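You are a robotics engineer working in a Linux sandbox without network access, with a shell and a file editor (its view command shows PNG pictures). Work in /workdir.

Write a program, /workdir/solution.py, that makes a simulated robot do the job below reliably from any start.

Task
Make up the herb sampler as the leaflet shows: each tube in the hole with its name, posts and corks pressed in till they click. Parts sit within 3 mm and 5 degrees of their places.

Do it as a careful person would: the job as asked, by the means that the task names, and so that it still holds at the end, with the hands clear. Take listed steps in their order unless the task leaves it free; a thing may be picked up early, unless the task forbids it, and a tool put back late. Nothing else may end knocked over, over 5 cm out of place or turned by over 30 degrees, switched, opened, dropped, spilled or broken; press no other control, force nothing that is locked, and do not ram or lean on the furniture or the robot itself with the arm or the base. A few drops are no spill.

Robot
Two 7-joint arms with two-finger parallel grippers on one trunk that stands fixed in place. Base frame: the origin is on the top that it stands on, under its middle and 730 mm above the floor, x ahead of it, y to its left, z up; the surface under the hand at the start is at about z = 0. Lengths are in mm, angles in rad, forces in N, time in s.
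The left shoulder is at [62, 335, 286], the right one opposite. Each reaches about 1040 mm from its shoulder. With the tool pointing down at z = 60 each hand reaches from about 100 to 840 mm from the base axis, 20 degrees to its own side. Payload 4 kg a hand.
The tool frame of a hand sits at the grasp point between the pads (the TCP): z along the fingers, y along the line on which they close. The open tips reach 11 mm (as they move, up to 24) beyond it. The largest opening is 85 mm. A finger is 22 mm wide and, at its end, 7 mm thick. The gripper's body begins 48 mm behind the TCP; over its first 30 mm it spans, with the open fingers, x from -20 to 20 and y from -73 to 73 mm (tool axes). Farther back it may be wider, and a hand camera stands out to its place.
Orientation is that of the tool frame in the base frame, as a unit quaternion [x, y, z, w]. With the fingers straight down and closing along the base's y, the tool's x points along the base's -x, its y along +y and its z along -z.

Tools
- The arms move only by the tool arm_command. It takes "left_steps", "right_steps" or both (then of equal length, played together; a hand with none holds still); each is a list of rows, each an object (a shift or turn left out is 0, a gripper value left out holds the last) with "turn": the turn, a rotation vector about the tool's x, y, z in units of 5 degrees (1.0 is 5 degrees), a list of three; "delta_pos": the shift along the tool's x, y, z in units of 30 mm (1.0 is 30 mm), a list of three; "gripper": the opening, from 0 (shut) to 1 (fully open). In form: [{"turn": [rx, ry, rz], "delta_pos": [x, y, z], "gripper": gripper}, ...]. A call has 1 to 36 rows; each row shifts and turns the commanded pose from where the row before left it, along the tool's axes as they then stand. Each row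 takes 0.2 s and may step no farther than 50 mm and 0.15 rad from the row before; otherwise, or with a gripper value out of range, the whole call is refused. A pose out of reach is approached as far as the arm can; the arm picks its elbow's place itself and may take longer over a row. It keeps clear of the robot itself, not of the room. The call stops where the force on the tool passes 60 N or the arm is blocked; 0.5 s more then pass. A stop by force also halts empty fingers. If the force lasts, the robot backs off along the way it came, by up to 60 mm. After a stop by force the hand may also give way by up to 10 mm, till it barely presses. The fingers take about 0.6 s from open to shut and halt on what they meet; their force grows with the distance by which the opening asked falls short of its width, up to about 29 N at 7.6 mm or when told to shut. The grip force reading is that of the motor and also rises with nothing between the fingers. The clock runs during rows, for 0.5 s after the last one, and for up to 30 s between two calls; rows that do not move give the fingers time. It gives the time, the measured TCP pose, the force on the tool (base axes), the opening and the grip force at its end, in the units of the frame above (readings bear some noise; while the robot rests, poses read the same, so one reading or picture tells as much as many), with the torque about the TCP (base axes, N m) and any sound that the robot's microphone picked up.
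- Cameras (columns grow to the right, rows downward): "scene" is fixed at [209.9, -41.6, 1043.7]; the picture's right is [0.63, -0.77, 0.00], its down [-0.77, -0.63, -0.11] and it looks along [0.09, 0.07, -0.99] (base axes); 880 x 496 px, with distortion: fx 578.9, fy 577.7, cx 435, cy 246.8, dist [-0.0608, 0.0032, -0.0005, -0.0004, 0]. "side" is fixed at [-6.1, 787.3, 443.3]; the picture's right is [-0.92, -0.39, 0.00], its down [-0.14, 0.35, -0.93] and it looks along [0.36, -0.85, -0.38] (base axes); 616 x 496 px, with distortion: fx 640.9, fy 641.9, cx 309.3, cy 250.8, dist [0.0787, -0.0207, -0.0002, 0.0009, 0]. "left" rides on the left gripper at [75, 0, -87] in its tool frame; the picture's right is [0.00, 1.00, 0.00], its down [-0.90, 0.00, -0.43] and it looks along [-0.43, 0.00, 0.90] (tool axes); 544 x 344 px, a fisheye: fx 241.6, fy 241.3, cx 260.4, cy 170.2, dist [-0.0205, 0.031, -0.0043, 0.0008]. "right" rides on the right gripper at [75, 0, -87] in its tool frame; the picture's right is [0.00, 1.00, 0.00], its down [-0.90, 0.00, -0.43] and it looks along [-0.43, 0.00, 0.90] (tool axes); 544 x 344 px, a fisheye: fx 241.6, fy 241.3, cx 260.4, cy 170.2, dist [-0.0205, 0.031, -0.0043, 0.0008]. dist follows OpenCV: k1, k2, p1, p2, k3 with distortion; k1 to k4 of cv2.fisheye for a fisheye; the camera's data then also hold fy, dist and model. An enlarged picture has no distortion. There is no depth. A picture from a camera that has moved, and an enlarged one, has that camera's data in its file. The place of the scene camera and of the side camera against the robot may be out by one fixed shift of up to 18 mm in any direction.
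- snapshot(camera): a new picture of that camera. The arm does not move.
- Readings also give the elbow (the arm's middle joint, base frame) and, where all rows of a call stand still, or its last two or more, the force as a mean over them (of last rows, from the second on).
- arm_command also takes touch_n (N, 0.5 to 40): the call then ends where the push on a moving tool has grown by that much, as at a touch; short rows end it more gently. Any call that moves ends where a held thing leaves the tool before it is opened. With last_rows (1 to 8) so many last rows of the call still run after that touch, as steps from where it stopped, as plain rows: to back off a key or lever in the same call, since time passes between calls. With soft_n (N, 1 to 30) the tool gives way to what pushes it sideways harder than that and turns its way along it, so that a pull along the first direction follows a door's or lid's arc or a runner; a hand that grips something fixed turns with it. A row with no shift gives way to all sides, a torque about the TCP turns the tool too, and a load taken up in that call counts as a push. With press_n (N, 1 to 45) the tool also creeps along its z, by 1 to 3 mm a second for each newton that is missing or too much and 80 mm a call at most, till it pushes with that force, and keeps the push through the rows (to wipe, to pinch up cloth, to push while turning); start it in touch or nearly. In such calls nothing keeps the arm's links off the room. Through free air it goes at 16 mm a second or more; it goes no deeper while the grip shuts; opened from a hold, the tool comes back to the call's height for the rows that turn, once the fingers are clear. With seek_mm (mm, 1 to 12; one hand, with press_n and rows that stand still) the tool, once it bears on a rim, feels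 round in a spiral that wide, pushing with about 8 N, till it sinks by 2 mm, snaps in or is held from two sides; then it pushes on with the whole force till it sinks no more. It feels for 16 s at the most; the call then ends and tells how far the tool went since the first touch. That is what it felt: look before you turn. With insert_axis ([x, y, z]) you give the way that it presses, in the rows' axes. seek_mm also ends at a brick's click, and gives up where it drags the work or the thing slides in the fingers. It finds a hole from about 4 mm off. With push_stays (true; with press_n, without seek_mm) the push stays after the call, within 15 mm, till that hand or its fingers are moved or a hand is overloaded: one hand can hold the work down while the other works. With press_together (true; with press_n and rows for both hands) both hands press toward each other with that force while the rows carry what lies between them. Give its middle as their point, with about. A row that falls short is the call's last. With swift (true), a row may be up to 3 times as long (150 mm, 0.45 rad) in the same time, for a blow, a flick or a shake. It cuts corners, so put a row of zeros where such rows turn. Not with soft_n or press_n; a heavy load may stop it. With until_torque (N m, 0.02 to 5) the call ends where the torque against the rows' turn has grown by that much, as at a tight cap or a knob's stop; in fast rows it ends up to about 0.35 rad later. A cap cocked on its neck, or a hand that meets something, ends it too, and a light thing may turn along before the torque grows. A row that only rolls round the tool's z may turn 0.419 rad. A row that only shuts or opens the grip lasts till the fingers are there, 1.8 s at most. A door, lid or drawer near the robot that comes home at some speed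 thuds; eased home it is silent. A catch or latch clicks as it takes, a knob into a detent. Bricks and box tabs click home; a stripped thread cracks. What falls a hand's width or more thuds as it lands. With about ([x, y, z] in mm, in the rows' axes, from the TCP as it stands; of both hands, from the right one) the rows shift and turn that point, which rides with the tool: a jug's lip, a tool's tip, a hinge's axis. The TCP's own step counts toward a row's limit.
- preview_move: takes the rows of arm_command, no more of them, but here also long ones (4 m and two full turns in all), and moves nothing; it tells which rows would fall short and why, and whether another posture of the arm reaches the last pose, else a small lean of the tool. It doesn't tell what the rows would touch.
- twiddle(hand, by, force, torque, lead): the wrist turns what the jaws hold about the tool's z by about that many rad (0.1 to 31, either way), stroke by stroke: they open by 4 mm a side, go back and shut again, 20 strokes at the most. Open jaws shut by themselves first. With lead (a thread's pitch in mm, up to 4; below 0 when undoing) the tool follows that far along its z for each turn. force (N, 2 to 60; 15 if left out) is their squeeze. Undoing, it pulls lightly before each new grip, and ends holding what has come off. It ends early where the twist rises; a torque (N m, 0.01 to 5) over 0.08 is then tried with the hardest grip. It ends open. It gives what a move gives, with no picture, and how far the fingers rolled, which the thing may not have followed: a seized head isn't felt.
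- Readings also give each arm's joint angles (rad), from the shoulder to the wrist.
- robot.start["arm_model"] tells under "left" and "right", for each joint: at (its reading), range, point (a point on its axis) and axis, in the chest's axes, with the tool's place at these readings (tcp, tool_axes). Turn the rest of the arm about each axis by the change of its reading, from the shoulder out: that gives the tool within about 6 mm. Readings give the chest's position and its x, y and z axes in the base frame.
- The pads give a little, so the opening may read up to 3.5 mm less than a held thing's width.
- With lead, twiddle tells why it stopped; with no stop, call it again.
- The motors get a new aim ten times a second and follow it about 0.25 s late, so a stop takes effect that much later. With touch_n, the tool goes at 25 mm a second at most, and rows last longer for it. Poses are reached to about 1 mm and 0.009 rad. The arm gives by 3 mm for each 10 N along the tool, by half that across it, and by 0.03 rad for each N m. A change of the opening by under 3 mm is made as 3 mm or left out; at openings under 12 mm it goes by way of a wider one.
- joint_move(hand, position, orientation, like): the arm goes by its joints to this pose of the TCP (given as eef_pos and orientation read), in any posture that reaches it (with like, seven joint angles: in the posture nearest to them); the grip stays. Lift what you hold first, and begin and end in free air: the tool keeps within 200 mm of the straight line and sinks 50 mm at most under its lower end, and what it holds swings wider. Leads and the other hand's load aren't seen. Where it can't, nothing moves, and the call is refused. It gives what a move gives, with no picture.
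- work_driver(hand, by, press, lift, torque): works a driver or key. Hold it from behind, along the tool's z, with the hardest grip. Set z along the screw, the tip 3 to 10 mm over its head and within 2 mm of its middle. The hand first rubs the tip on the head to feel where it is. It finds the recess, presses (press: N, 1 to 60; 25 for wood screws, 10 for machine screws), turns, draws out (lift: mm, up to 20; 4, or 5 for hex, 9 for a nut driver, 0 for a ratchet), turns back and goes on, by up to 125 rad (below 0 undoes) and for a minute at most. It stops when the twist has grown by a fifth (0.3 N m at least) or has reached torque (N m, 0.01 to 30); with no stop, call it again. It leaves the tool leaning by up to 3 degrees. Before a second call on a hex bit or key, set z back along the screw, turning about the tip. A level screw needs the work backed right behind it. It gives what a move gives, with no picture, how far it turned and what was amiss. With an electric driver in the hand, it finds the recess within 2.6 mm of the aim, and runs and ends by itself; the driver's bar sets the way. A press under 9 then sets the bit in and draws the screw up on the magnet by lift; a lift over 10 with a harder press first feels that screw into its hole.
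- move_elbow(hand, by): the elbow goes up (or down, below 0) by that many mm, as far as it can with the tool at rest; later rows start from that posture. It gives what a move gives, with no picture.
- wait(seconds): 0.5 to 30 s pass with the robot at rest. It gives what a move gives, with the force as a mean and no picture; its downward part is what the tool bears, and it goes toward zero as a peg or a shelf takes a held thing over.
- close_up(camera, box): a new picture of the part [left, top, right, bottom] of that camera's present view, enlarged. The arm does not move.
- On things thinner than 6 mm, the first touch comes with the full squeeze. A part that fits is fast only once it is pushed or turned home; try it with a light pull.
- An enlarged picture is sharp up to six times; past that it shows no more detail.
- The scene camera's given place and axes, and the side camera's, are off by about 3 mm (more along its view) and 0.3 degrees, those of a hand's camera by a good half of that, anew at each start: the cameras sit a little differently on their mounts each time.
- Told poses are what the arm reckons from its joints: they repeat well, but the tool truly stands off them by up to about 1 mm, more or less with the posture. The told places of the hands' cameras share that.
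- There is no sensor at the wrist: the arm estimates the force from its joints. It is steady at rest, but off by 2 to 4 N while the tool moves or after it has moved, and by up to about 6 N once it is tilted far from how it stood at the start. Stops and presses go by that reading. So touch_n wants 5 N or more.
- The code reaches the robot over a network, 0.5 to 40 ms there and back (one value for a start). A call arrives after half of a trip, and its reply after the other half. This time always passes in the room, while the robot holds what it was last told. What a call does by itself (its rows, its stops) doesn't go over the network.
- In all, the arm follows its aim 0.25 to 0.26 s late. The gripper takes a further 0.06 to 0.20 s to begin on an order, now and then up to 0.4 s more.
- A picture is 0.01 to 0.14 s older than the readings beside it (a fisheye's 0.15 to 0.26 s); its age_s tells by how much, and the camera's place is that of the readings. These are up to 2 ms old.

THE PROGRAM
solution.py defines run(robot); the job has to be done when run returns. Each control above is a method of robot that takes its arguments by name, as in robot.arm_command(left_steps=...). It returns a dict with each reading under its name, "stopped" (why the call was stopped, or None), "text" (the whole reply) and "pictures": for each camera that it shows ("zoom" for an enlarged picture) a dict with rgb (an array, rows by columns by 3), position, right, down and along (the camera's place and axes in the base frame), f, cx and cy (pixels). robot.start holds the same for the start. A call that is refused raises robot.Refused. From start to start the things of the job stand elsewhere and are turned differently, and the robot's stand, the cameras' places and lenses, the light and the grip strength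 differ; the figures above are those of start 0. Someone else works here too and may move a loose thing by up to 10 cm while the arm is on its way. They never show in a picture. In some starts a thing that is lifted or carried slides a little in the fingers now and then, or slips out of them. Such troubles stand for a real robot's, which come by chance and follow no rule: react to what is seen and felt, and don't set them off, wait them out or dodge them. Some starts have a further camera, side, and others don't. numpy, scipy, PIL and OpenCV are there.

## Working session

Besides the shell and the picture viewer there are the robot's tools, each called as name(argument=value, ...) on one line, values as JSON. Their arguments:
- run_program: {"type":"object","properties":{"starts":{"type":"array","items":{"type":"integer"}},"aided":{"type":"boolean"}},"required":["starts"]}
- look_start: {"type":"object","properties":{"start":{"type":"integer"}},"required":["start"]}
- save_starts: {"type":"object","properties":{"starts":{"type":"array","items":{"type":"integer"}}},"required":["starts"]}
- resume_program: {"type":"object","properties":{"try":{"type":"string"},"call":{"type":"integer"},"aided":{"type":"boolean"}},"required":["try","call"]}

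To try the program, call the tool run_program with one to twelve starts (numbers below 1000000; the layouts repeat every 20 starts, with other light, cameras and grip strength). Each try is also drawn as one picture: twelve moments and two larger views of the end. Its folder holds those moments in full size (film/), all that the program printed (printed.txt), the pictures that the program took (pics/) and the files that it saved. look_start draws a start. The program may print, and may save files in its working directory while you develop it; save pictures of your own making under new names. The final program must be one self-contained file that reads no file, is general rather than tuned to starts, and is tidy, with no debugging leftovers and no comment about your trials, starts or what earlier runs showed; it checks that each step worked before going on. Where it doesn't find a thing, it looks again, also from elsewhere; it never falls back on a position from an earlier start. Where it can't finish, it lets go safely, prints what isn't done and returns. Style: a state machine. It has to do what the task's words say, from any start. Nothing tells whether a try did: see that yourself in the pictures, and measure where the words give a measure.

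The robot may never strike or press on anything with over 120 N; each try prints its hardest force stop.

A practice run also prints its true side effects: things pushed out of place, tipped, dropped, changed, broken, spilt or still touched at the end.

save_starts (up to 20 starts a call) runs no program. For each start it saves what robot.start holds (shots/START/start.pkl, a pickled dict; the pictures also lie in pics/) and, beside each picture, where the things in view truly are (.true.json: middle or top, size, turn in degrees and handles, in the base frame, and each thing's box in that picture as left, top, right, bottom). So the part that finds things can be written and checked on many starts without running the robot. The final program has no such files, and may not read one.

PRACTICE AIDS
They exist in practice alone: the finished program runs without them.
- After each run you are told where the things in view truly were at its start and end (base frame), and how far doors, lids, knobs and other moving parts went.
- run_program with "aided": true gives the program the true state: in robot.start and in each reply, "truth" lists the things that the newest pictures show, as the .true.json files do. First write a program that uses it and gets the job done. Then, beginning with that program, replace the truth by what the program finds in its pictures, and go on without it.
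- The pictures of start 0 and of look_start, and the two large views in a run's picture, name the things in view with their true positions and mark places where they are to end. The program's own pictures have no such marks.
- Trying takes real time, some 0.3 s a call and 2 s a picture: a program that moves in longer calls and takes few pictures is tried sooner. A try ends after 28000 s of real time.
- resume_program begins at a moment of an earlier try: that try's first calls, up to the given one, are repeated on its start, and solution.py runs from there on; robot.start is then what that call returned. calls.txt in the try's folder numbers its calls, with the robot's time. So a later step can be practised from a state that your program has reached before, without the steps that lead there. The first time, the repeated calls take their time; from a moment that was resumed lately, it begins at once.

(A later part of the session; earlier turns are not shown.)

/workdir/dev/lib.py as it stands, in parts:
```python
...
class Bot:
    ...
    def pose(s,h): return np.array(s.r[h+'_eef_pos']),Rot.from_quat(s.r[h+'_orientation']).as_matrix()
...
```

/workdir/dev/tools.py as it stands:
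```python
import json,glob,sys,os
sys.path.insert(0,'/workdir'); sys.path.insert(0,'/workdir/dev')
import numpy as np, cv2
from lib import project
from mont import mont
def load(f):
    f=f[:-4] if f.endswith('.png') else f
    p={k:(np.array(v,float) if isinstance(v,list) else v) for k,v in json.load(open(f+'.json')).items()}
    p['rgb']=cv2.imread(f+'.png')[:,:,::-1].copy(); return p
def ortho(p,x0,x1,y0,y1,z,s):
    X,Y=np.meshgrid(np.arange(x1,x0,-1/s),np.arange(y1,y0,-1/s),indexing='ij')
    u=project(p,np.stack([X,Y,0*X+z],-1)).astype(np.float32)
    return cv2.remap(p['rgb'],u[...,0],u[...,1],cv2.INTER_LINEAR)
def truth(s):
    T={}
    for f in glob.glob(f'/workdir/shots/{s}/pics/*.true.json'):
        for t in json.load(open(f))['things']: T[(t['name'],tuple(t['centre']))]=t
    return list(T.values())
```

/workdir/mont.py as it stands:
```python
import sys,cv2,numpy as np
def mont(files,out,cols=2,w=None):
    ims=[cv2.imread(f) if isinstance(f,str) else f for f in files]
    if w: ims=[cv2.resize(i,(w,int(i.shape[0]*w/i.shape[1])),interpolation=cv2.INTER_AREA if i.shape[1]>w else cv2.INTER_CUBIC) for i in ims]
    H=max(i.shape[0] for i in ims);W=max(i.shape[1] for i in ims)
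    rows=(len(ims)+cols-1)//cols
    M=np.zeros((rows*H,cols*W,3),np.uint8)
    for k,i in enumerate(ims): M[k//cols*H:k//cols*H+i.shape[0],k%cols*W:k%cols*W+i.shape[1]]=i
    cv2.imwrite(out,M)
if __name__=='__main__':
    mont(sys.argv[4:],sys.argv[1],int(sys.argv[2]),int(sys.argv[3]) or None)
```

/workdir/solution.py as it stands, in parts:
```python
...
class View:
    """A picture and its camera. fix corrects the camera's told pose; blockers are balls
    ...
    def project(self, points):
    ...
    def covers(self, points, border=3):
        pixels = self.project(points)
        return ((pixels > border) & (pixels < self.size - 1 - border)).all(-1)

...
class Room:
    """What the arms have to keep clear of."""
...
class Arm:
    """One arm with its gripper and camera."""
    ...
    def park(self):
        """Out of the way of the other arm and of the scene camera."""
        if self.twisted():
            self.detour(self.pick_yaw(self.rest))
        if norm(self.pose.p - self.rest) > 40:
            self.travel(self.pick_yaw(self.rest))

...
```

```bash
cd /workdir && cat src/b_vision.py
```

```text
# ---------------------------------------------------------------- seeing

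COLOUR_AXES = np.array([[0.3, 0.5, 0.2], [0.8, -0.8, 0.0], [0.3, 0.3, -0.6]], np.float32)
LINEAR_LIGHT = (np.arange(256, dtype=np.float32) / 255) ** np.float32(2.2)
FAINT_EDGE = 0.11
NO_BALLS = np.zeros((0, 4))


def sample(image, pixels):
    pixels = pixels.astype(np.float32)
    return cv2.remap(image, pixels[..., 0], pixels[..., 1], cv2.INTER_LINEAR)


def edge_tensor(rgb, blur):
    """The products xx, xy, yy of the colour gradient, and what they come to at a faint edge."""
    image = cv2.GaussianBlur(cv2.transform(cv2.LUT(rgb, LINEAR_LIGHT), COLOUR_AXES), (0, 0), blur)
    gx, gy = (cv2.Sobel(image, cv2.CV_32F, *order, scale=2.5 * blur / 8)
              for order in ((1, 0), (0, 1)))
    faint = FAINT_EDGE * (image[..., 0] + 0.012)
    return np.dstack([(gx * gx).sum(2), (gx * gy).sum(2), (gy * gy).sum(2), faint * faint])


def edge_across(tensor, nx, ny):
    """The contrast across a direction, and from 0 to 1 how surely an edge runs square to it."""
    xx, xy, yy, faint = np.moveaxis(tensor, -1, 0)
    across = np.maximum(nx * nx * xx + 2 * nx * ny * xy + ny * ny * yy, 0)
    share = across / (xx + yy + 1e-12)
    return np.sqrt(across), across / (across + faint + 1e-12) * share * share * share


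class View:
    """A picture and its camera. fix corrects the camera's told pose; blockers are balls
    (x, y, z, radius) that hide what lies behind them."""

    def __init__(self, picture, fix=Pose(), blockers=NO_BALLS):
        self.picture, self.blockers = picture, blockers
        self.rgb = np.ascontiguousarray(picture['rgb'], np.uint8)
        axes = np.array([picture[name] for name in ('right', 'down', 'along')], float).T
        self.pose = fix @ Pose(picture['position'], axes)
        self.size = np.array(self.rgb.shape[1::-1])
        self.tensor = None

    def project(self, points):
        data = self.picture
        x, y, z = np.moveaxis(self.pose.local(points), -1, 0)
        if data.get('model') == 'fisheye':
            off_axis = np.hypot(x, y) + 1e-9
            angle = np.arctan2(off_axis, z)
            gain = angle * np.polyval(np.r_[data['dist'][::-1], 1], angle ** 2) / off_axis
        else:
            gain = 1 / np.maximum(z, 1)
            if data.get('dist') is not None:
                gain = gain * np.polyval([*data['dist'][1::-1], 1], (x * x + y * y) * gain ** 2)
        return np.stack([x * gain * data['f'] + data['cx'],
                         y * gain * data.get('fy', data['f']) + data['cy']], -1)

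    def pixel(self, point):
        """How many mm a pixel spans at a point."""
        return norm(point - self.pose.p) / self.picture['f']

    def covers(self, points, border=3):
        pixels = self.project(points)
        return ((pixels > border) & (pixels < self.size - 1 - border)).all(-1)

    def shows(self, points, blockers=NO_BALLS):
        balls = np.vstack([self.blockers, blockers])
        rays, centres = points - self.pose.p, balls[:, :3] - self.pose.p
        along = unit(rays) @ centres.T
        depth = balls[:, 3] ** 2 - (centres ** 2).sum(1) + along ** 2
        hidden = (depth > 0) & (along > 0) & (along < norm(rays)[:, None])
        return self.covers(points) & ~hidden.any(1)

    def colour(self, points):
        return np.median(sample(self.rgb, self.project(points)[None])[0], axis=0)

    def edges_near(self, points, tangents, reach):
        """For each outline point its normal in the picture, and the offsets (in pixels) and
        strengths of the edges that cross that normal."""
        if self.tensor is None:
            self.tensor = edge_tensor(self.rgb, 1.1)
        pixels = self.project(points)
        normals = unit(self.project(points + 0.1 * tangents) - pixels)[:, ::-1] * [1, -1]
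        offsets = np.arange(-np.ceil(reach) - 2, np.ceil(reach) + 3)
        strip = sample(self.tensor, pixels[:, None] + offsets[:, None] * normals[:, None])
        contrast, sure = edge_across(strip, normals[:, :1], normals[:, 1:])
        before, here, after = contrast[:, :-2], contrast[:, 1:-1], contrast[:, 2:]
        peak = (here > before) & (here >= after)
        shift = 0.5 * (after - before) / np.maximum(2 * here - before - after, 1e-12)
        return normals, offsets[1:-1] + peak * shift, peak * sure[:, 1:-1]


def enlarged(robot, camera, lens, points, margin):
    """A close-up of the part of a camera's present view, lens, that holds the points."""
    points = np.reshape(points, (-1, 3))
    pixels = np.clip(lens.project(points), 0, lens.size)
    border = max(margin / lens.pixel(points.mean(0)), 4)
    low = np.maximum(pixels.min(0) - border, 0)
    high = np.minimum(pixels.max(0) + border, lens.size)
    return robot.close_up(camera=camera, box=[int(v) for v in (*low, *high)])['pictures']['zoom']


def search(view, templates, low, high, cell, least, count):
    """Slide things that stand at x = y = 0 over an area of the table and return the best hits."""
    eye, level = view.pose.p, np.mean([t.pose.p[2] for t in templates])
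    outlines = [t.outline(eye - [*(low + high) / 2, 0], 4 * cell)[0] for t in templates]
    relief = max(np.abs(points[:, 2] - level).max() for points in outlines)
    slant = 1.2 * norm(np.maximum(abs(low - eye[:2]), abs(high - eye[:2]))) / (eye[2] - level)
    rim = int((max(norm(o[:, :2]).max() for o in outlines) + 2 * relief * slant) / cell) + 4
    cells = np.ceil((high - low) / cell).astype(int)
    maps = edge_maps(view, low - rim * cell, cells + 2 * rim, cell, level)
    window = max(20, int(2 * (eye[2] - level) / relief))
    best, which = np.zeros(cells, np.float32), np.zeros(cells, int)
    for xs, ys in itertools.product(*(np.array_split(np.arange(n), -(-n // window))
                                      for n in cells)):
        anchor = np.r_[low + cell * np.array([xs.mean(), ys.mean()]), 0]
        area = np.s_[xs[0]:xs[-1] + 1, ys[0]:ys[-1] + 1]
        for number, template in enumerate(templates):
            spots, bins, weights = flat_outline(template, eye - anchor, level, 3 * cell)
            corners = np.clip(np.round(spots / cell).astype(int), -rim, rim) + rim + [xs[0], ys[0]]
            total = np.zeros((len(xs), len(ys)), np.float32)
            for (i, j), k, weight in zip(corners, bins, weights / weights.sum()):
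                cv2.scaleAdd(maps[k, i:i + len(xs), j:j + len(ys)], weight, total, total)
            which[area][total > best[area]] = number
            best[area] = np.maximum(best[area], total)
    peaks = np.argwhere((best >= cv2.dilate(best, np.ones((9, 9)))) & (best > least))
    hits = []
    for i, j in sorted(peaks, key=lambda peak: -best[tuple(peak)])[:count]:
        template = templates[which[i, j]]
        hits.append(template.at(template.pose.moved(np.r_[low + cell * np.array([i, j]), 0])))
        hits[-1].score = best[i, j]
    return hits


def edge_maps(view, low, cells, cell, level):
    """The picture laid onto a level plane: how sure an edge is in each of eight directions."""
    fine = int(np.clip(round(cell / view.pixel(np.r_[low + cells * cell / 2, level])), 2, 4))
    xs, ys = (start + cell * ((np.arange(n * fine) + 0.5) / fine - 0.5)
              for start, n in zip(low, cells))
    plane = np.stack(np.meshgrid(xs, ys, [level], indexing='ij'), -1)[:, :, 0]
    tensor = edge_tensor(sample(view.rgb, view.project(plane)), 1.0)
    tensor *= cv2.erode(view.covers(plane).astype(np.uint8), np.ones((7, 7)))[..., None]
    maps = []
    for angle in np.arange(8, dtype=np.float32) * np.float32(np.pi / 8):
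        sure = cv2.dilate(edge_across(tensor, np.cos(angle), -np.sin(angle))[1], np.ones((3, 3)))
        maps.append(cv2.GaussianBlur(cv2.resize(sure, None, fx=1 / fine, fy=1 / fine,
                                                interpolation=cv2.INTER_AREA), (0, 0), 0.6))
    return np.array(maps)


def flat_outline(thing, eye, level, step):
    """A thing's outline as the eye throws it onto a level plane, with each piece's direction."""
    points, tangents, weights = thing.outline(eye, step)
    spots, ahead = ((eye + (p - eye) * (eye[2] - level) / (eye[2] - p[:, 2:]))[:, :2]
                    for p in (points, points + 0.1 * tangents))
    bins = np.round(np.arctan2(*(ahead - spots).T[::-1]) / (np.pi / 8)).astype(int) % 8
    return spots, bins, weights


def freedoms(shifts=(), turns=()):
    """The ways in which a thing may be off, as rows of shift and turn of the likely size."""
    return np.array([np.r_[v, 0, 0, 0] for v in shifts] +
                    [np.r_[0, 0, 0, np.radians(v)] for v in turns])


def fit(views, thing, ways, reach, blockers=NO_BALLS):
    """Move a thing along the given ways, by about reach at most, till its outline lies on the
    pictures' edges. Returns it with the share of its outline that matched as its score."""
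    finest = max(0.12, 0.8 * min(view.pixel(thing.pose.p) for view in views))
    step = np.clip(thing.shape.size / 40, 0.8, 3.0)
    amounts, fitted = np.zeros(len(ways)), thing
    widths = np.geomspace(max(reach / 5, 2 * finest), finest, 4)
    for width in widths:
        wide = width == widths[0]
        parts = [edge_evidence(view, fitted, ways, step, 1.3 * reach if wide else 4 * width, width,
                               blockers) for view in views]
        parts = [part for part in parts if part]
        if not parts:
            return Thing(thing.shape, thing.pose, 0.0, thing.herb, thing.top_known)
        change = best_guess(parts, len(ways)) if wide else np.zeros(len(ways))
        for _ in range(5):
            matrix, pull = np.eye(len(ways)), -amounts
            for slopes, offsets, strengths, weights in parts:
                near = strengths * np.exp(-0.5 * (offsets - (slopes @ change)[:, None]) ** 2)
                share = near * (0.3 * weights / (near.sum(1) + 0.1))[:, None]
                matrix = matrix + slopes.T @ (slopes * share.sum(1)[:, None])
                pull = pull + slopes.T @ (share * offsets).sum(1)
            change = np.linalg.solve(matrix, pull)
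        amounts = amounts + change
        fitted = thing.at(thing.pose.moved(*np.split(amounts @ ways, 2)))
    matched = sum(weights @ (strengths * np.exp(-(offsets - (slopes @ change)[:, None]) ** 2 / 8))
                  .max(1) for slopes, offsets, strengths, weights in parts)
    fitted.score = matched / (sum(part[3].sum() for part in parts) + 8)
    return fitted


def edge_evidence(view, thing, ways, step, reach, width, blockers):
    """How each outline point moves with each way, and the edges near it, in units of width."""
    points, tangents, weights = thing.outline(view.pose.p, step)
    seen = view.shows(points, blockers)
    if seen.sum() < 12:
        return None
    points, pixel = points[seen], view.pixel(thing.pose.p)
    normals, offsets, strengths = view.edges_near(points, tangents[seen], reach / pixel)
    motions = ways[:, None, :3] + np.cross(ways[:, None, 3:], points - thing.pose.p)
    slopes = ((view.project(points + 0.01 * motions) - view.project(points)) * normals).sum(2) * 100
    scale = min(pixel / width, 1.25)
    return slopes.T * scale, offsets * scale, strengths, weights[seen]


def best_guess(parts, size):
    """Of many guesses at how far a thing is off, the one that puts most outline on edges."""
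    guesses = np.random.default_rng(0).normal(size=(1500, size)) * np.linspace(0, 1.3, 1500)[:, None]
    merit = -0.002 * (guesses ** 2).sum(1) * sum(part[3].sum() for part in parts)
    for slopes, offsets, strengths, weights in parts:
        span = int(2 * np.abs(offsets).max()) + 4
        grid = np.arange(-span, span + 1) / 2
        table = (strengths[:, None] * np.exp(-0.5 * (offsets[:, None] - grid[:, None]) ** 2)).max(2)
        index = np.clip(np.round(2 * guesses @ slopes.T).astype(int) + span, 0, 2 * span)
        merit += table[np.arange(len(table)), index] @ weights
    return guesses[np.argmax(merit)]


def mount_error(tools, sightings):
    """How a hand camera sits off its told place, in the tool's axes, from where the base seemed
    to be at several tool poses."""
    ends = np.outer(POST_HOLES, (1, 0, 0)) + BASE.top * UP
    first = Pose([*sightings[0].p[:2], 2 * BOARD.top + BASE.top],
                 leaning(azimuth(sightings[0].R[:, 0])))

    def error(x):
        return Pose(x[:3], rotation(x[3:6]))

    def misfit(x):
        base = first.moved([x[6], x[7], 0], x[8] * UP).world(ends)
        gaps = [(tool @ error(x) @ tool.inverse() @ seen).world(ends) - base
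                for tool, seen in zip(tools, sightings)]
        return np.r_[np.ravel(gaps) / 0.25, x[:3] / 4, x[3:6] / 0.004]

    return error(least_squares(misfit, np.zeros(9)).x)
```

```bash
cd /workdir && cat src/c_arm.py
```

```text
# ---------------------------------------------------------------- arms

FULL_OPENING = 85.0
ROW_SHIFT, ROW_TURN, MOST_ROWS = 45.0, 0.14, 36
SWIVELS = np.radians([0, -20, 20, -40, 40])
HIGH_UP = 330.0


class Dropped(Trouble):
    """The held part has left the fingers."""


def tool_axes(yaw, tilt=0.0):
    """The tool with its camera toward the heading yaw + 180 and its wrist leaning toward yaw."""
    return leaning(yaw, tilt) @ np.diag([-1.0, 1.0, -1.0])


def tool_angles(R):
    yaw = azimuth(R[:, 1]) - 90
    return yaw, np.degrees(np.arctan2(-R[:, 2] @ heading(yaw), -R[2, 2]))


def fingertip(opening):
    """How far the fingertips reach beyond the TCP."""
    return np.sqrt(57.15 ** 2 - (opening / 2 - 5.9) ** 2) - 32.85


def hand_balls(opening):
    """Fingers, body, camera and wrist as balls (x, y, z, radius) in the tool's axes."""
    y, tip = opening / 2, fingertip(opening)
    side = [(x, y + 3.5, tip - back, 3.5) for x in (-8.5, 0, 8.5) for back in (2.5, 9, 16, 23, 30)]
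    for sign in (-1, 1):
        side += [(11 * sign, y + 8, tip - 45, 9), (5 * sign, y + 23, tip - 52, 11),
                 (11 * sign, y / 2 + 10, tip / 2 - 61, 9)]
    side += [(0, y / 2 + 42, tip / 2 - 64, 15), (0, 55, -80, 17), (0, 20, -72, 24),
             (48, 24, -175, 33)]
    middle = [(81, 0, -100, 27), (55, 0, -125, 20)] + [(0, 0, -z, 48) for z in range(112, 320, 33)]
    return np.vstack([side, np.array(side) * [1, -1, 1, 1], middle])


def carried(balls, places, axes):
    """The balls for each of many tool poses."""
    centres = places[:, None] + balls[:, :3] @ axes.transpose(0, 2, 1)
    return np.dstack([centres, np.tile(balls[:, 3], (len(places), 1))])


def stacked(poses):
    return np.array([pose.p for pose in poses]), np.array([pose.R for pose in poses])


class Chain:
    """The joints of one arm."""
    UPPER, FORE, WRIST = 420.8, 314.4, 309.5

    def __init__(self, model, chest):
        self.limits = np.array(model['range'])
        moved, points, axes = Pose(chest), [], []
        for angle, point, axis in zip(model['at'], model['point'], model['axis']):
            points.append(moved.world(point))
            axes.append(moved.R @ axis)
            moved = moved @ Pose(point, rotation(-angle * unit(axis))) @ Pose(-np.array(point))
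        self.signs = np.sign(np.array(axes)[:, 1:].sum(1))
        self.shoulder = np.r_[points[0][:2], points[1][2]]
        self.stretched = moved.R @ np.array(model['tool_axes']).T

    def postures(self, places, axes):
        """Joint angles and elbows for each tool pose and each of several elbow places."""
        wrists = (places - self.WRIST * axes[:, :, 2])[:, None]
        span, chord = norm(wrists - self.shoulder)[..., None], unit(wrists - self.shoulder)
        side = unit(np.cross(UP, chord))
        out = np.cos(SWIVELS)[:, None] * np.cross(chord, side) + np.sin(SWIVELS)[:, None] * side
        along = np.clip((span ** 2 + self.UPPER ** 2 - self.FORE ** 2) / (2 * span * self.UPPER),
                        -1, 1)
        upper = along * chord + np.sqrt(1 - along ** 2) * out
        elbows = self.shoulder + self.UPPER * upper
        fore, hinge = unit(wrists - elbows), np.cross(out, chord)
        first, second = (np.stack([np.cross(hinge, z), hinge, z], -1) for z in (upper, fore))
        hand = second.swapaxes(-1, -2) @ (axes @ self.stretched.T)[:, None]
        bend = np.arccos(np.clip((upper * fore).sum(-1, keepdims=True), -1, 1))
        shoulder = self.euler(first, (upper * chord)[..., :2].sum(-1))
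        return np.concatenate([shoulder, bend, self.euler(hand, 1)], -1) * self.signs, elbows

    @staticmethod
    def euler(M, sense):
        """Turns about z, y and z again that make up M, the middle one of the given sense."""
        sign = np.where(sense < 0, -1, 1)
        return np.stack([np.arctan2(sign * M[..., 1, 2], sign * M[..., 0, 2]),
                         sign * np.arccos(np.clip(M[..., 2, 2], -1, 1)),
                         np.arctan2(sign * M[..., 2, 1], -sign * M[..., 2, 0])], -1)

    def best_postures(self, places, axes):
        """For each pose one posture, its elbow, and its room to the joints' ends and dead points."""
        joints, elbows = self.postures(places, axes)
        room = np.minimum(joints - self.limits[:, 0], self.limits[:, 1] - joints).min(-1)
        room = np.minimum(room, np.minimum(abs(joints[..., 3]) - 0.4, abs(joints[..., 5]) - 0.2))
        best = np.arange(len(places)), np.argmax(np.minimum(room, 0.3) - 0.2 * abs(SWIVELS), 1)
        return joints[best], elbows[best], room[best]

    def link_balls(self, elbows, wrists):
        share = np.linspace(0, 1, 5)[:, None, None]
        centres = np.vstack([elbows + 0.6 * share[1:] * (self.shoulder - elbows),
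                             elbows + share * (wrists - elbows)]).swapaxes(0, 1)
        return np.dstack([centres, np.full(centres.shape[:2], 62.0)])


class Room:
    """What the arms have to keep clear of."""
    FAR_WALL, RIGHT_WALL = 410.0, 680.0     # from the board's middle
    MAST = np.array([(0, 0, z, 70.0) for z in range(50, 800, 90)])

    def __init__(self):
        self.things, self.arms, self.board = [], [], None

    def all(self, shape):
        return [thing for thing in self.things if thing.shape is shape]

    def ground(self, point):
        over = (abs(self.board.pose.local(point)[:2]) < BOARD.half[:2] + 1).all()
        return 2 * BOARD.top if over else 0.0

    def clearance(self, balls, skip=()):
        """The least gap between each set of balls and the loose things, 40 mm at most."""
        centres, radii = balls[..., :3], balls[..., 3]
        gaps = np.full(radii.shape, 40.0)
        for thing in self.things:
            if thing not in skip:
                near = norm(centres - thing.pose.p) - radii < thing.shape.size + 40
                gaps[near] = np.minimum(gaps[near], thing.distance(centres[near]) - radii[near])
        return gaps.min(-1)

    def fixed_clearance(self, balls, arm):
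        """The same for the table, the board, the walls, the mast and the other arm."""
        centres = balls[..., :3]
        gaps = centres[..., 2]
        if self.board:
            x, y, _ = np.moveaxis(self.board.pose.local(centres), -1, 0)
            gaps = np.min([gaps, self.board.distance(centres), x + self.RIGHT_WALL,
                           y + self.FAR_WALL], axis=0)
        for ball in np.vstack([self.MAST] + [a.bulk() for a in self.arms if a is not arm]):
            gaps = np.minimum(gaps, norm(centres - ball[:3]) - ball[3])
        return (gaps - balls[..., 3]).min(-1)


class Arm:
    """One arm with its gripper and camera."""

    def __init__(self, robot, name, room):
        self.robot, self.name, self.room = robot, name, room
        self.chain = Chain(robot.start['arm_model'][name], robot.start['chest position'])
        self.load = None        # the held part, its pose in the tool's axes
        self.clicked = False
        self.read(robot.start)
        self.lens = robot.start['pictures'][name]
        self.lens_pose = self.pose
        self.mount_error = Pose()
        self.rest = np.array([380, np.copysign(460, self.chain.shoulder[1]), 300])

    def read(self, reply):
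        def value(key):
            return np.array(reply[f'{self.name}_{key}'], float)
        self.pose = Pose(value('eef_pos'), Rotation.from_quat(value('orientation')).as_matrix())
        self.joints, self.elbow = value('joint angles'), value('elbow')
        self.opening = float(value('gripper_width'))
        self.clicked |= any(text.startswith('heard') and ('snap' in text or 'click' in text)
                            for text in reply.get('text', '').splitlines())

    def balls(self, pose=None):
        return carried(hand_balls(self.opening), *stacked([pose or self.pose]))[0]

    def bulk(self):
        """The whole arm as a few generous balls."""
        spine = self.pose.world([(0, 0, -z) for z in (30, 130, 220, Chain.WRIST)])
        return np.vstack([np.c_[spine, [95, 115, 80, 70]],
                          self.chain.link_balls(self.elbow[None], spine[-1:])[0]])

    # -- moving

    def command(self, rows, **options):
        reply = self.robot.arm_command(**{f'{self.name}_steps': rows}, **options)
        self.read(reply)
        if self.load and (self.opening < 6 or 'left the' in (reply['stopped'] or '')):
            raise Dropped(f'the {self.load.shape.name} slipped out of the {self.name} hand')
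        return reply['stopped']

    def rows(self, poses, step=ROW_SHIFT):
        rows, here = [], self.pose
        for goal in poses:
            turn, shift = rotation_vector(here.R.T @ goal.R), goal.p - here.p
            count = max(1, int(np.ceil(max(norm(shift) / step, norm(turn) / ROW_TURN))))
            for k in range(count):
                axes = here.R @ rotation(turn * k / count)
                rows.append({'delta_pos': (shift @ axes / count / 30).tolist(),
                             'turn': (np.degrees(turn) / count / 5).tolist()})
            here = goal
        return rows

    def move(self, *poses, opening=None):
        """Straight from pose to pose, through free air."""
        rows = self.rows(poses)
        if opening is not None:
            rows[0]['gripper'] = opening / FULL_OPENING
        for first in range(0, len(rows), MOST_ROWS):
            stopped = self.command(rows[first:first + MOST_ROWS])
            if stopped:
                raise Trouble(f'the {self.name} arm stopped: {stopped}')
        if self.pose.apart(poses[-1])[0] > 3:
            self.command(self.rows(poses[-1:])[:MOST_ROWS])

    def rise(self, height):
        self.move(self.pose.moved(height * UP))

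    def feel(self, goal, force, step):
        """Slowly toward a pose; tells whether the tool met something on the way."""
        step = max(step, norm(goal.p - self.pose.p) / (MOST_ROWS - 1))
        return bool(self.command(self.rows([goal], step), touch_n=force))

    def grip(self, opening):
        self.command([{'gripper': opening / FULL_OPENING}])

    def swing(self, goal):
        """To a pose by the joints, into the posture that the plans count on."""
        joints, _ = self.chain.postures(*stacked([goal]))
        for posture in joints[0]:
            try:
                self.read(self.robot.joint_move(
                    hand=self.name, position=goal.p.tolist(), like=posture.tolist(),
                    orientation=Rotation.from_matrix(goal.R).as_quat().tolist()))
                return True
            except self.robot.Refused:
                continue
        return False

    def twisted(self):
        """Whether the joints are far from the posture that the plans count on."""
        joints, _ = self.chain.postures(*stacked([self.pose]))
        return abs(joints[0] - self.joints).max(1).min() > 1.5

    def raise_elbow(self):
        top = self.chain.postures(*stacked([self.pose]))[1][0, 0]
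        if norm(top - self.elbow) > 110:
            self.read(self.robot.move_elbow(hand=self.name, by=float(top[2] - self.elbow[2])))

    def travel(self, goal, opening=None):
        """To a pose over whatever is in the way."""
        self.raise_elbow()
        for path in itertools.islice(self.paths(goal, max(opening or 0, self.opening)), 3):
            if self.can_follow(path):
                self.move(*path, opening=opening)
                break
        if not self.is_at(goal):
            self.detour(goal)
            self.move(goal, opening=opening)
        if not self.is_at(goal):
            raise Trouble(f'the {self.name} arm did not get to {goal.p.round()}')

    def park(self):
        """Out of the way of the other arm and of the scene camera."""
        if self.twisted():
            self.detour(self.pick_yaw(self.rest))
        if norm(self.pose.p - self.rest) > 40:
            self.travel(self.pick_yaw(self.rest))

    def is_at(self, goal):
        gap, angle = self.pose.apart(goal)
        return gap < 5 and angle < 3

    def can_follow(self, path):
        rows = self.rows(path)
        try:
            reply = self.robot.preview_move(**{f'{self.name}_steps': rows[:MOST_ROWS]})
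        except self.robot.Refused:
            return False
        return 'would fall short' not in reply['text']

    def detour(self, goal):
        """High up and upright, then by the joints to above the goal."""
        start, above = (Pose([*pose.p[:2], max(pose.p[2], HIGH_UP)], pose.R)
                        for pose in (self.pose, goal))
        self.move(start)
        if not self.swing(above):
            self.move(Pose(start.p, tool_axes(tool_angles(start.R)[0])))
            upright = Pose(above.p, tool_axes(tool_angles(goal.R)[0]))
            if not (self.swing(upright) or self.swing(self.pick_yaw(self.rest))
                    and self.swing(upright)):
                raise Trouble(f'the {self.name} arm finds no way to {goal.p.round()}')
            self.move(above)

    # -- planning

    def paths(self, goal, opening):
        """Clear ways to a pose, the lowest first: up, across while turning, and down."""
        (yaw, tilt), (end_yaw, end_tilt) = tool_angles(self.pose.R), tool_angles(goal.R)
        short = wrap(end_yaw - yaw)
        lowest = max(self.pose.p[2], goal.p[2])
        for height, upright, turn in itertools.product(
                np.arange(lowest, max(lowest, HIGH_UP) + 1, 25), (0, 1),
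                (short, short - np.copysign(360, short))):
            start, end = (np.r_[pose.p[:2], height] for pose in (self.pose, goal))
            sweep = abs(tilt) + abs(end_tilt) if upright else abs(end_tilt - tilt)
            count = 1 + int(max(norm(end - start) / 42, np.hypot(turn, 1.6 * sweep) / 7.5))
            across = [Pose(start + s * (end - start), tool_axes(
                yaw + s * turn, (tilt + s * (end_tilt - tilt)) * (1 - upright * np.sin(np.pi * s))))
                for s in np.linspace(0, 1, count + 1)]
            if self.is_clear(across, goal, opening):
                yield (across[:1] if height > self.pose.p[2] + 1 else []) + across[1:-1] + (
                    across[-1:] if height > goal.p[2] + 1 else []) + [goal]

    def is_clear(self, across, goal, opening):
        up, down = ([Pose(p, pose.R) for p in np.linspace(a.p, b.p, 5)] for a, b, pose in (
            (self.pose, across[0], self.pose), (across[-1], goal, goal)))
        between = [Pose((a.p + b.p) / 2, a.R) for a, b in zip(across, across[1:])]
        places, axes = stacked(up + across + down)
        joints, elbows, room = self.chain.best_postures(places, axes)
        roll = np.unwrap(np.r_[self.joints[6], joints[:, 6]])
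        if room[5:].min() < 0.03 or abs(roll[6:]).max() > 3.0:
            return False
        hand = hand_balls(opening)
        balls = np.hstack([carried(hand, places, axes),
                           self.chain.link_balls(elbows, places - Chain.WRIST * axes[:, :, 2])])
        if min(self.room.clearance(balls[1:]).min(),
               self.room.fixed_clearance(balls[1:], self).min()) < 0:
            return False
        balls = carried(np.vstack([hand, self.load.balls()]) if self.load else hand,
                        *stacked(across + between))
        return min(self.room.clearance(balls).min(),
                   self.room.fixed_clearance(balls, self).min()) > 14

    def costs(self, poses, opening, skip=(), back=None):
        """How awkward each tool pose is, infinite where it can't be taken. The hand comes in
        along its fingers from a distance back, or else from above."""
        places, axes = stacked(poses)
        way_in = 40 * UP if back is None else -back * axes[:, :, 2]
        joints, elbows, room = self.chain.best_postures(places, axes)
        room = np.minimum(room, self.chain.best_postures(places + way_in, axes)[2])
        costs = np.full(len(poses), np.inf)
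        ok = room > 0.1
        if ok.any():
            links = self.chain.link_balls(elbows, places - Chain.WRIST * axes[:, :, 2])
            balls = np.hstack([links[ok]] + [carried(hand_balls(opening), (places + s * way_in)[ok],
                                                     axes[ok]) for s in (0, 0.4, 1)])
            gap = self.room.clearance(balls, skip)
            free = (gap > 1.5) & (self.room.fixed_clearance(balls, self) > 0)
            costs[ok] = np.where(free, 3 * np.maximum(1 - gap / 12, 0) ** 2, np.inf)
        backward = np.maximum(0.25 - joints[:, 1] * self.chain.signs[1], 0)
        return costs + 6 * np.maximum(0.5 - room, 0) ** 2 + 2 * backward

    def effort(self, poses):
        """How far the joints have to go to each pose."""
        return norm(self.chain.best_postures(*stacked(poses))[0] - self.joints)

    def pick_yaw(self, place):
        """The handiest upright tool pose at a place."""
        poses = [Pose(place, tool_axes(yaw)) for yaw in range(0, 360, 15)]
        return poses[np.argmin(self.costs(poses, self.opening) + 0.2 * self.effort(poses))]

    # -- looking

    def look(self, points, margin):
        """An enlarged picture of the given points and margin mm around them."""
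        self.read(self.robot.wait(seconds=0.5))
        lens = View(self.lens, self.pose @ self.lens_pose.inverse())
        balls = self.balls()
        return View(enlarged(self.robot, self.name, lens, points, margin),
                    self.pose @ self.mount_error @ self.pose.inverse(),
                    balls[norm(balls[:, :3] - lens.pose.p) > 45])
```

```bash
cd /workdir && cat dev/dv.py dev/collect.py dev/t7.py dev/last.sh
```

```text
import sys,glob,time,json,os,pickle
sys.path.insert(0,'/workdir'); sys.path.insert(0,'/workdir/dev')
from tools import load,truth,mont
for f in sorted(glob.glob('/workdir/src/[a-z]_*.py')): exec(compile(open(f).read(),f,'exec'))
np.set_printoptions(precision=2,suppress=True,linewidth=200)
def overlay(view,things,s=1,crop=None,step=1.5,blockers=NO_BALLS,col=(255,0,0),im=None):
    if im is None: im=cv2.resize(view.rgb[:,:,::-1],None,fx=s,fy=s,interpolation=cv2.INTER_CUBIC)
    for t in things:
        P,T,w=t.outline(view.pose.p,step); ok=view.shows(P,blockers)
        for u,ww in zip((view.project(P[ok])+.5)*s-.5,w[ok]): cv2.circle(im,(int(u[0]*16),int(u[1]*16)),12,col if ww>.6 else (0,160,0),-1,cv2.LINE_AA,4)
    if crop:
        u=view.project(things[0].pose.p)*s; r=crop/view.pixel(things[0].pose.p)*s
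        im=cv2.getRectSubPix(im,(int(2*r),int(2*r)),(float(u[0]),float(u[1])))
    return im
def desc(t):
    a=t.pose.axis; return '%s %s tilt %.1f az %.1f sc %.2f'%(t.shape.name,t.pose.p,np.degrees(np.arccos(np.clip(a[2],-1,1))),azimuth(a if isinstance(t.shape,Turned) else t.pose.R[:,0]),t.score)
def from_truth(t):
    n=t['name']; c=np.array(t['centre'],float); yaw=t['yaw']
    if 'board' in n: return Thing(BOARD,Pose([*c[:2],5],leaning(90)))
    if 'base' in n: return Thing(BASE,Pose(c,leaning(yaw)))
    if 'rail' in n: return Thing(RAIL,Pose(c,leaning(yaw)))
    if 'leaflet' in n: return Thing(LEAFLET,Pose(c-26*heading(yaw+90),leaning(yaw+90,-62)@leaning(90)))
    if 'tube' in n: return Thing(TUBE,Pose([*c[:2],67.5]))
    if 'post' in n: return Thing(POST,Pose(c,leaning(yaw+90,90)))
    if 'cork' in n: return Thing(CORK,Pose(c,leaning(yaw-90,t['tilt'])))
def data(d):
    D=pickle.load(open(f'/workdir/runs/{d}/data.pkl','rb')); D['things']=[from_truth(t) for t in D['truth']]; return D
def hview(l,err=Pose()):
    T=Pose(*l['tool']); b=carried(hand_balls(l['opening']),*stacked([T]))[0]
    return View(l['picture'],T@err@T.inverse(),b[norm(b[:,:3]-l['picture']['position'])>45])
I3=np.eye(3)
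def calib(D,hand,n=3):
    base=[t for t in D['things'] if t.shape is BASE][0]; T=[];S=[]
    for l in [l for l in D['looks'] if l['tag']=='cal' and l['hand']==hand][:n]:
        v=hview(l); t=fit([v],base,freedoms(4*I3,.3*I3),8); T.append(Pose(*l['tool'])); S.append(t.pose)
    return mount_error(T,S)
def resid(v,t,reach=1.0,step=.7):
    P,T,w=t.outline(v.pose.p,step); ok=v.shows(P); P,T,w=P[ok],T[ok],w[ok]; px=v.pixel(t.pose.p)
    n,o,s=v.edges_near(P,T,reach/px); k=np.argmax(s*np.exp(-(o*px/reach)**2),1); i=np.arange(len(P))
    J=np.stack([((v.project(P+.01*a)-v.project(P))*n).sum(1)*100 for a in t.pose.R.T],1)
    return t.pose.local(P),J,o[i,k],s[i,k]

import pickle
np.set_printoptions(precision=2,suppress=True,linewidth=200)
def from_truth(t):
    n=t['name']; c=np.array(t['centre'],float); yaw=t['yaw']
    if 'board' in n: return Thing(BOARD,Pose([*c[:2],5],leaning(90)))
    if 'base' in n: return Thing(BASE,Pose(c,leaning(yaw)))
    if 'rail' in n: return Thing(RAIL,Pose(c,leaning(yaw)))
    if 'leaflet' in n: return Thing(LEAFLET,Pose(c-26*heading(yaw+90),leaning(yaw+90,-62)@leaning(90)))
    if 'tube' in n: return Thing(TUBE,Pose(c))
    if 'post' in n: return Thing(POST,Pose(c,leaning(yaw+90,90)))
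    if 'cork' in n: return Thing(CORK,Pose(c,leaning(yaw-90,t['tilt'])))
def run(robot):
    room=Room(); room.arms=L,R=[Arm(robot,n,room) for n in('left','right')]
    out={'looks':[]}
    for a in room.arms:
        a.park(); print(a.name,a.pose.p,a.joints)
    r=robot.snapshot(camera='scene'); out['truth']=r['truth']; out['scene']=r['pictures']['scene']
    out['truth']=r['truth']+[t for t in robot.start['truth'] if t['name'] not in [u['name'] for u in r['truth']]]; T=[from_truth(t) for t in out['truth']]
    room.board=[t for t in T if t.shape is BOARD][0]; room.things=[t for t in T if t.shape is not BOARD]
    lens=View(out['scene']); out['tiles']=[]
    for x in (-300,0,300):
      for y in (-95,75):
        out['tiles'].append(enlarged(robot,'scene',lens,room.board.pose.world([(x-50+i*150,y-30+j*90,0) for i in(-1,1) for j in(-1,1)]),20))
    def keep(a,tag,v): out['looks'].append(dict(hand=a.name,tag=tag,picture=v.picture,tool=(a.pose.p,a.pose.R),opening=a.opening))
    base=room.all(BASE)[0]
    corners=base.pose.world([(x,y,11) for x in(-135,135) for y in(-32,32)])
    for a in room.arms:
        P=base.pose.p*[1,1,0]+[30,0,0]
        s=1 if a is L else -1
        for k,(yaw,z) in enumerate(((0,180),(s*90,180),(180,180),(180,100))):
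            goal=Pose(P+z*UP,tool_axes(yaw)); a.travel(goal); print(a.name,'cal',a.pose.p,a.joints)
            keep(a,'cal',a.look(corners,5))
        for t in room.all(TUBE)[:2] if a is L else room.all(POST)+room.all(CORK)+room.all(RAIL):
            tilts=(45,) if t.shape is POST else (0,) if t.shape is not CORK or t.pose.axis[2]>.9 else (30,)
            for tl in (tilts,(0,15,-15)):
                poses=[Pose(t.pose.p+t.shape.top*UP*(t.shape is TUBE)-75*tool_axes(y,ti)[:,2],tool_axes(y,ti)) for y in range(0,360,30) for ti in tl]
                c=a.costs(poses,44,back=10)+.3*a.effort(poses)
                if np.isfinite(c.min()): break
            try: a.travel(poses[np.argmin(c)],opening=44)
            except Trouble as e: print('TROUBLE',e); continue
            print(a.name,t.shape.name,a.pose.p,np.round(tool_angles(a.pose.R)),a.joints)
            keep(a,(t.shape.name,t.pose.p),a.look(t.balls()[:,:3],35))
        a.park()
    pickle.dump(out,open('data.pkl','wb'))
from dv import *
def resting(shape,pitch,yaws,ground=10):
    out=[]
    for y in yaws:
        R=leaning(y,pitch); a=np.radians(pitch)
        h=(shape.profile[:,0]*abs(np.sin(a))-shape.profile[:,1]*np.cos(a)).max()
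        out.append(Thing(shape,Pose([0,0,ground+h],R)))
    return out
TP={'post':resting(POST,90,np.arange(0,180,7.5)),'cork':resting(CORK,0,[0])+resting(CORK,180,[0])+resting(CORK,90,range(0,360,15))+resting(CORK,68,range(0,360,15)),'ring':resting(RING,0,[0]),'tube':resting(TUBE,0,[0])}
for d in sys.argv[1:]:
    D=data(d); v=View(D['scene']); B=[t for t in D['things'] if t.shape is BOARD][0]
    b=fit([v],B,freedoms(I3*[8,8,15],[UP]),20); b=fit([v],b,freedoms(I3*[2,2,5],[UP]),4); fix=Pose(B.pose.p-b.pose.p)
    room=Room(); room.board=B; k=0; found=[]; t0=time.time()
    for x in (-300,0,300):
      for y in (-95,75):
        v=View(D['tiles'][k],fix); k+=1
        c=B.pose.world([(x-50+i*150,y-30+j*90,0) for i in(-1,1) for j in(-1,1)])[:,:2]
        for name,T in TP.items():
            for h in search(v,T,c.min(0)-5,c.max(0)+5,1.2,.3,8):
                g=room.ground(h.pose.p)-10; ray=h.pose.p-v.pose.p
                h2=fit([v],h.at(h.pose.moved(ray*g/ray[2])),freedoms(1.5*I3[:2],[4*UP]),3); found.append((h2,h.score))
    print(d,time.time()-t0)
    for h,s0 in sorted(found,key=lambda f:-f[0].score)[:45]:
        t=min(D['things'],key=lambda t:t.distance(h.pose.p))
        print('  %-60s coarse %.2f near %s %.1f'%(desc(h),s0,t.shape.name,norm(t.pose.p-h.pose.p)),'<<' if t.shape is h.shape and norm(t.pose.p-h.pose.p)<5 else '')
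#!/bin/bash
# show the newest try: printed text and a montage of its pictures
cd /workdir; D=$(ls -d runs/* | tail -1); echo $D; date; cut -c1-${W:-400} $D/printed.txt | tail -${N:-45}; cd $D/pics; python3 /workdir/mont.py /workdir/pics/a.png ${C:-4} ${S:-440} $(ls *.png | grep -v ^000 | tail -${P:-12})
```

View /workdir/start0/pics/000_scene.png

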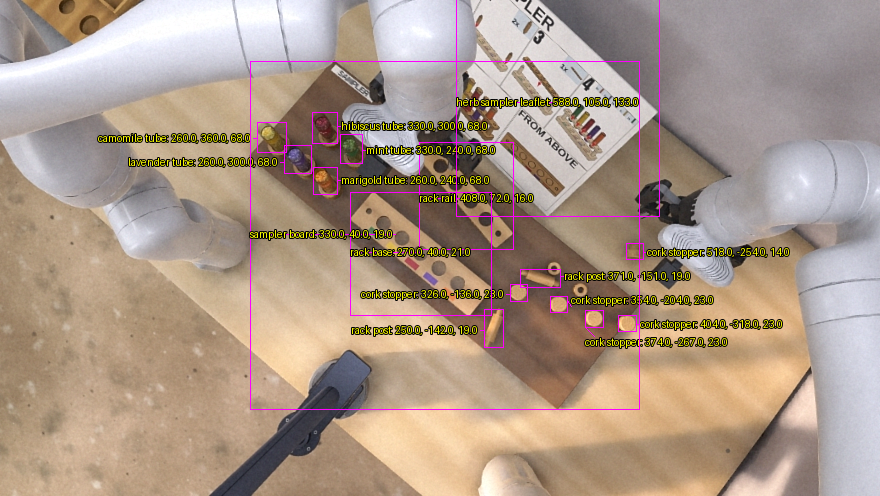

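```bash
cd /workdir && cat tab.py dev/tools.py mont.py; python3 - <<'E'
import json,glob
for s in range(20):
    f=glob.glob(f'shots/{s}/pics/*scene*.true.json')+glob.glob(f'shots/{s}/*scene*.true.json')
    import pickle
    T={}
    for f in glob.glob(f'shots/{s}/pics/*.true.json'):
        d=json.load(open(f))
        for t in (d if isinstance(d,list) else d.get('things',d)):
            T[t['name']]=t
    if s==0: print(json.dumps(list(T.values())[:3])); print(list(T))
    print(s,' '.join('%s(%d,%d,%d y%d t%d)'%(n.split()[-1][:4] if 0 else n[:7],*t['centre'],t['yaw'],t.get('tilt',0)) for n,t in T.items() if 'post' in n or 'cork' in n or 'rail' in n or 'base' in n))
E
```

```text
import json,glob,pickle
for s in range(20):
    T={}
    for f in glob.glob(f'shots/{s}/pics/*.true.json'):
        for t in json.load(open(f))['things']:
            T[(t['name'],tuple(t['centre']))]=t
    st=pickle.load(open(f'shots/{s}/start.pkl','rb'))
    print('==',s,list(st['pictures']),st['left_eef_pos'],st['right_eef_pos'], st['pictures']['scene']['position'], st['chest position'])
    for k in sorted(T):
        t=T[k]; print('  ',t['name'],t['centre'],t['size'],t['yaw'],t['tilt'],t['foot_top_z'])
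import json,glob,sys,os
sys.path.insert(0,'/workdir'); sys.path.insert(0,'/workdir/dev')
import numpy as np, cv2
from lib import project
from mont import mont
def load(f):
    f=f[:-4] if f.endswith('.png') else f
    p={k:(np.array(v,float) if isinstance(v,list) else v) for k,v in json.load(open(f+'.json')).items()}
    p['rgb']=cv2.imread(f+'.png')[:,:,::-1].copy(); return p
def ortho(p,x0,x1,y0,y1,z,s):
    X,Y=np.meshgrid(np.arange(x1,x0,-1/s),np.arange(y1,y0,-1/s),indexing='ij')
    u=project(p,np.stack([X,Y,0*X+z],-1)).astype(np.float32)
    return cv2.remap(p['rgb'],u[...,0],u[...,1],cv2.INTER_LINEAR)
def truth(s):
    T={}
    for f in glob.glob(f'/workdir/shots/{s}/pics/*.true.json'):
        for t in json.load(open(f))['things']: T[(t['name'],tuple(t['centre']))]=t
    return list(T.values())
import sys,cv2,numpy as np
def mont(files,out,cols=2,w=None):
    ims=[cv2.imread(f) if isinstance(f,str) else f for f in files]
    if w: ims=[cv2.resize(i,(w,int(i.shape[0]*w/i.shape[1])),interpolation=cv2.INTER_AREA if i.shape[1]>w else cv2.INTER_CUBIC) for i in ims]
    H=max(i.shape[0] for i in ims);W=max(i.shape[1] for i in ims)
    rows=(len(ims)+cols-1)//cols
    M=np.zeros((rows*H,cols*W,3),np.uint8)
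    for k,i in enumerate(ims): M[k//cols*H:k//cols*H+i.shape[0],k%cols*W:k%cols*W+i.shape[1]]=i
    cv2.imwrite(out,M)
if __name__=='__main__':
    mont(sys.argv[4:],sys.argv[1],int(sys.argv[2]),int(sys.argv[3]) or None)
[{"name": "rack rail", "centre": [408.0, 72.0, 16.0], "size": [270.0, 42.0, 12.0], "yaw": -101.0, "tilt": 0, "foot_top_z": [10.0, 22.0], "box": [173, 105, 321, 154]}, {"name": "mint tube", "centre": [330.0, 240.0, 68.0], "size": [25.0, 25.0, 115.0], "yaw": -120.0, "tilt": 0, "foot_top_z": [10.0, 125.0], "box": [335, 83, 370, 108]}, {"name": "camomile tube", "centre": [260.0, 360.0, 68.0], "size": [25.0, 25.0, 115.0], "yaw": -105.0, "tilt": 0, "foot_top_z": [10.0, 125.0], "box": [396, 46, 441, 75]}]
['rack rail', 'mint tube', 'camomile tube', 'hibiscus tube', 'lavender tube', 'marigold tube', 'rack post', 'cork stopper', 'herb sampler leaflet', 'rack base', 'sampler board']
0 rack ra(408,72,16 y-101 t0) rack po(250,-142,19 y113 t90) cork st(518,-254,14 y123 t90) rack ba(270,40,21 y-90 t0)
1 rack ra(390,-10,16 y-90 t0) rack po(315,-296,19 y116 t90) cork st(461,-345,13 y89 t0) rack ba(270,-10,21 y-90 t0)
2 rack ra(390,40,16 y-90 t0) rack po(329,-256,19 y90 t90) cork st(348,-373,13 y-89 t180) rack ba(270,40,21 y-90 t0)
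3 rack ra(434,176,16 y-93 t0) rack po(396,-227,19 y-173 t90) cork st(439,-250,23 y73 t0) rack ba(270,90,21 y-90 t0)
4 rack ra(390,40,16 y-90 t0) rack po(377,-265,19 y148 t90) cork st(377,-189,23 y161 t0) rack ba(270,40,21 y-90 t0)
5 rack ra(402,79,16 y-83 t0) rack po(391,-193,19 y91 t90) cork st(327,-261,23 y46 t0) rack ba(270,40,21 y-90 t0)
6 rack ra(417,187,16 y80 t0) rack po(272,-126,19 y-133 t90) cork st(280,-381,13 y-177 t180) rack ba(270,40,21 y-90 t0)
7 rack ra(366,-13,16 y93 t0) rack po(429,-188,19 y167 t90) cork st(292,-314,23 y-85 t0) rack ba(270,40,21 y-90 t0)
8 rack ra(340,90,16 y-90 t0) rack po(259,-258,19 y-151 t90) cork st(310,-218,23 y157 t0) rack ba(220,90,21 y-90 t0)
9 rack ra(412,112,16 y-95 t0) rack po(363,-380,19 y164 t90) cork st(335,-474,13 y-33 t180) rack ba(270,-60,21 y-90 t0)
10 rack ra(390,40,16 y-90 t0) rack po(310,-237,19 y131 t90) cork st(402,-334,13 y-176 t68) rack ba(270,40,21 y-90 t0)
11 rack ra(416,19,16 y99 t0) rack po(285,-340,19 y156 t90) cork st(318,-394,23 y147 t0) rack ba(270,-60,21 y-90 t0)
12 rack ra(390,-60,16 y-90 t0) rack po(250,-350,19 y159 t90) cork st(335,-347,23 y94 t0) rack ba(270,-60,21 y-90 t0)
13 rack ra(407,188,16 y-98 t0) rack po(267,-323,9 y89 t90) cork st(302,-116,23 y168 t0) rack ba(270,90,21 y-90 t0)
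14 rack ra(390,40,16 y-90 t0) rack po(363,-200,19 y157 t90) cork st(286,-160,23 y-166 t0) rack ba(270,40,21 y-90 t0)
15 rack ra(448,213,16 y87 t0) rack po(357,-258,19 y170 t90) cork st(326,-208,23 y21 t0) rack ba(270,90,21 y-90 t0)
16 rack ra(340,40,16 y-90 t0) rack po(287,-258,19 y-105 t90) cork st(339,-315,23 y3 t0) rack ba(220,40,21 y-90 t0)
17 rack ra(307,74,16 y-90 t0) rack po(359,-267,19 y129 t90) cork st(241,-231,23 y-135 t0) rack ba(220,40,21 y-90 t0)
18 rack ra(412,258,16 y97 t0) rack po(439,-253,19 y-156 t90) cork st(302,-102,23 y-85 t0) rack ba(270,90,21 y-90 t0)
19 rack ra(390,40,16 y-90 t0) rack po(428,-313,19 y164 t90) cork st(332,-184,23 y-132 t0) rack ba(270,40,21 y-90 t0)
```

```bash
cd /workdir && cat > dev/collect2.py <<'E'

import pickle
def run(robot):
    room=Room(); room.arms=[Arm(robot,n,room) for n in('left','right')]
    for a in room.arms: a.park()
    r=robot.snapshot(camera='scene')
    out=dict(truth=r['truth'],truth0=robot.start['truth'],scene=r['pictures']['scene'],tiles={},arms=[(a.pose.p,a.pose.R,a.elbow,a.joints) for a in room.arms])
    lens=View(out['scene']); W,H=lens.size
    G=np.stack(np.meshgrid(np.arange(90,620,20),np.arange(-620,560,20),[0]),-1).reshape(-1,3)
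    G=G[lens.covers(G)]
    for i,j in np.unique((lens.project(G)//(lens.size/4)).astype(int),axis=0):
        box=[max(i*W/4-4,0),max(j*H/4-3,0),min((i+1)*W/4+4,W),min((j+1)*H/4+3,H)]
        out['tiles'][int(i),int(j)]=robot.close_up(camera='scene',box=[int(v) for v in box])['pictures']['zoom']
    pickle.dump(out,open('data.pkl','wb'))
E
cat src/[a-c]_*.py dev/collect2.py > solution.py
```

```text
(no output)
```

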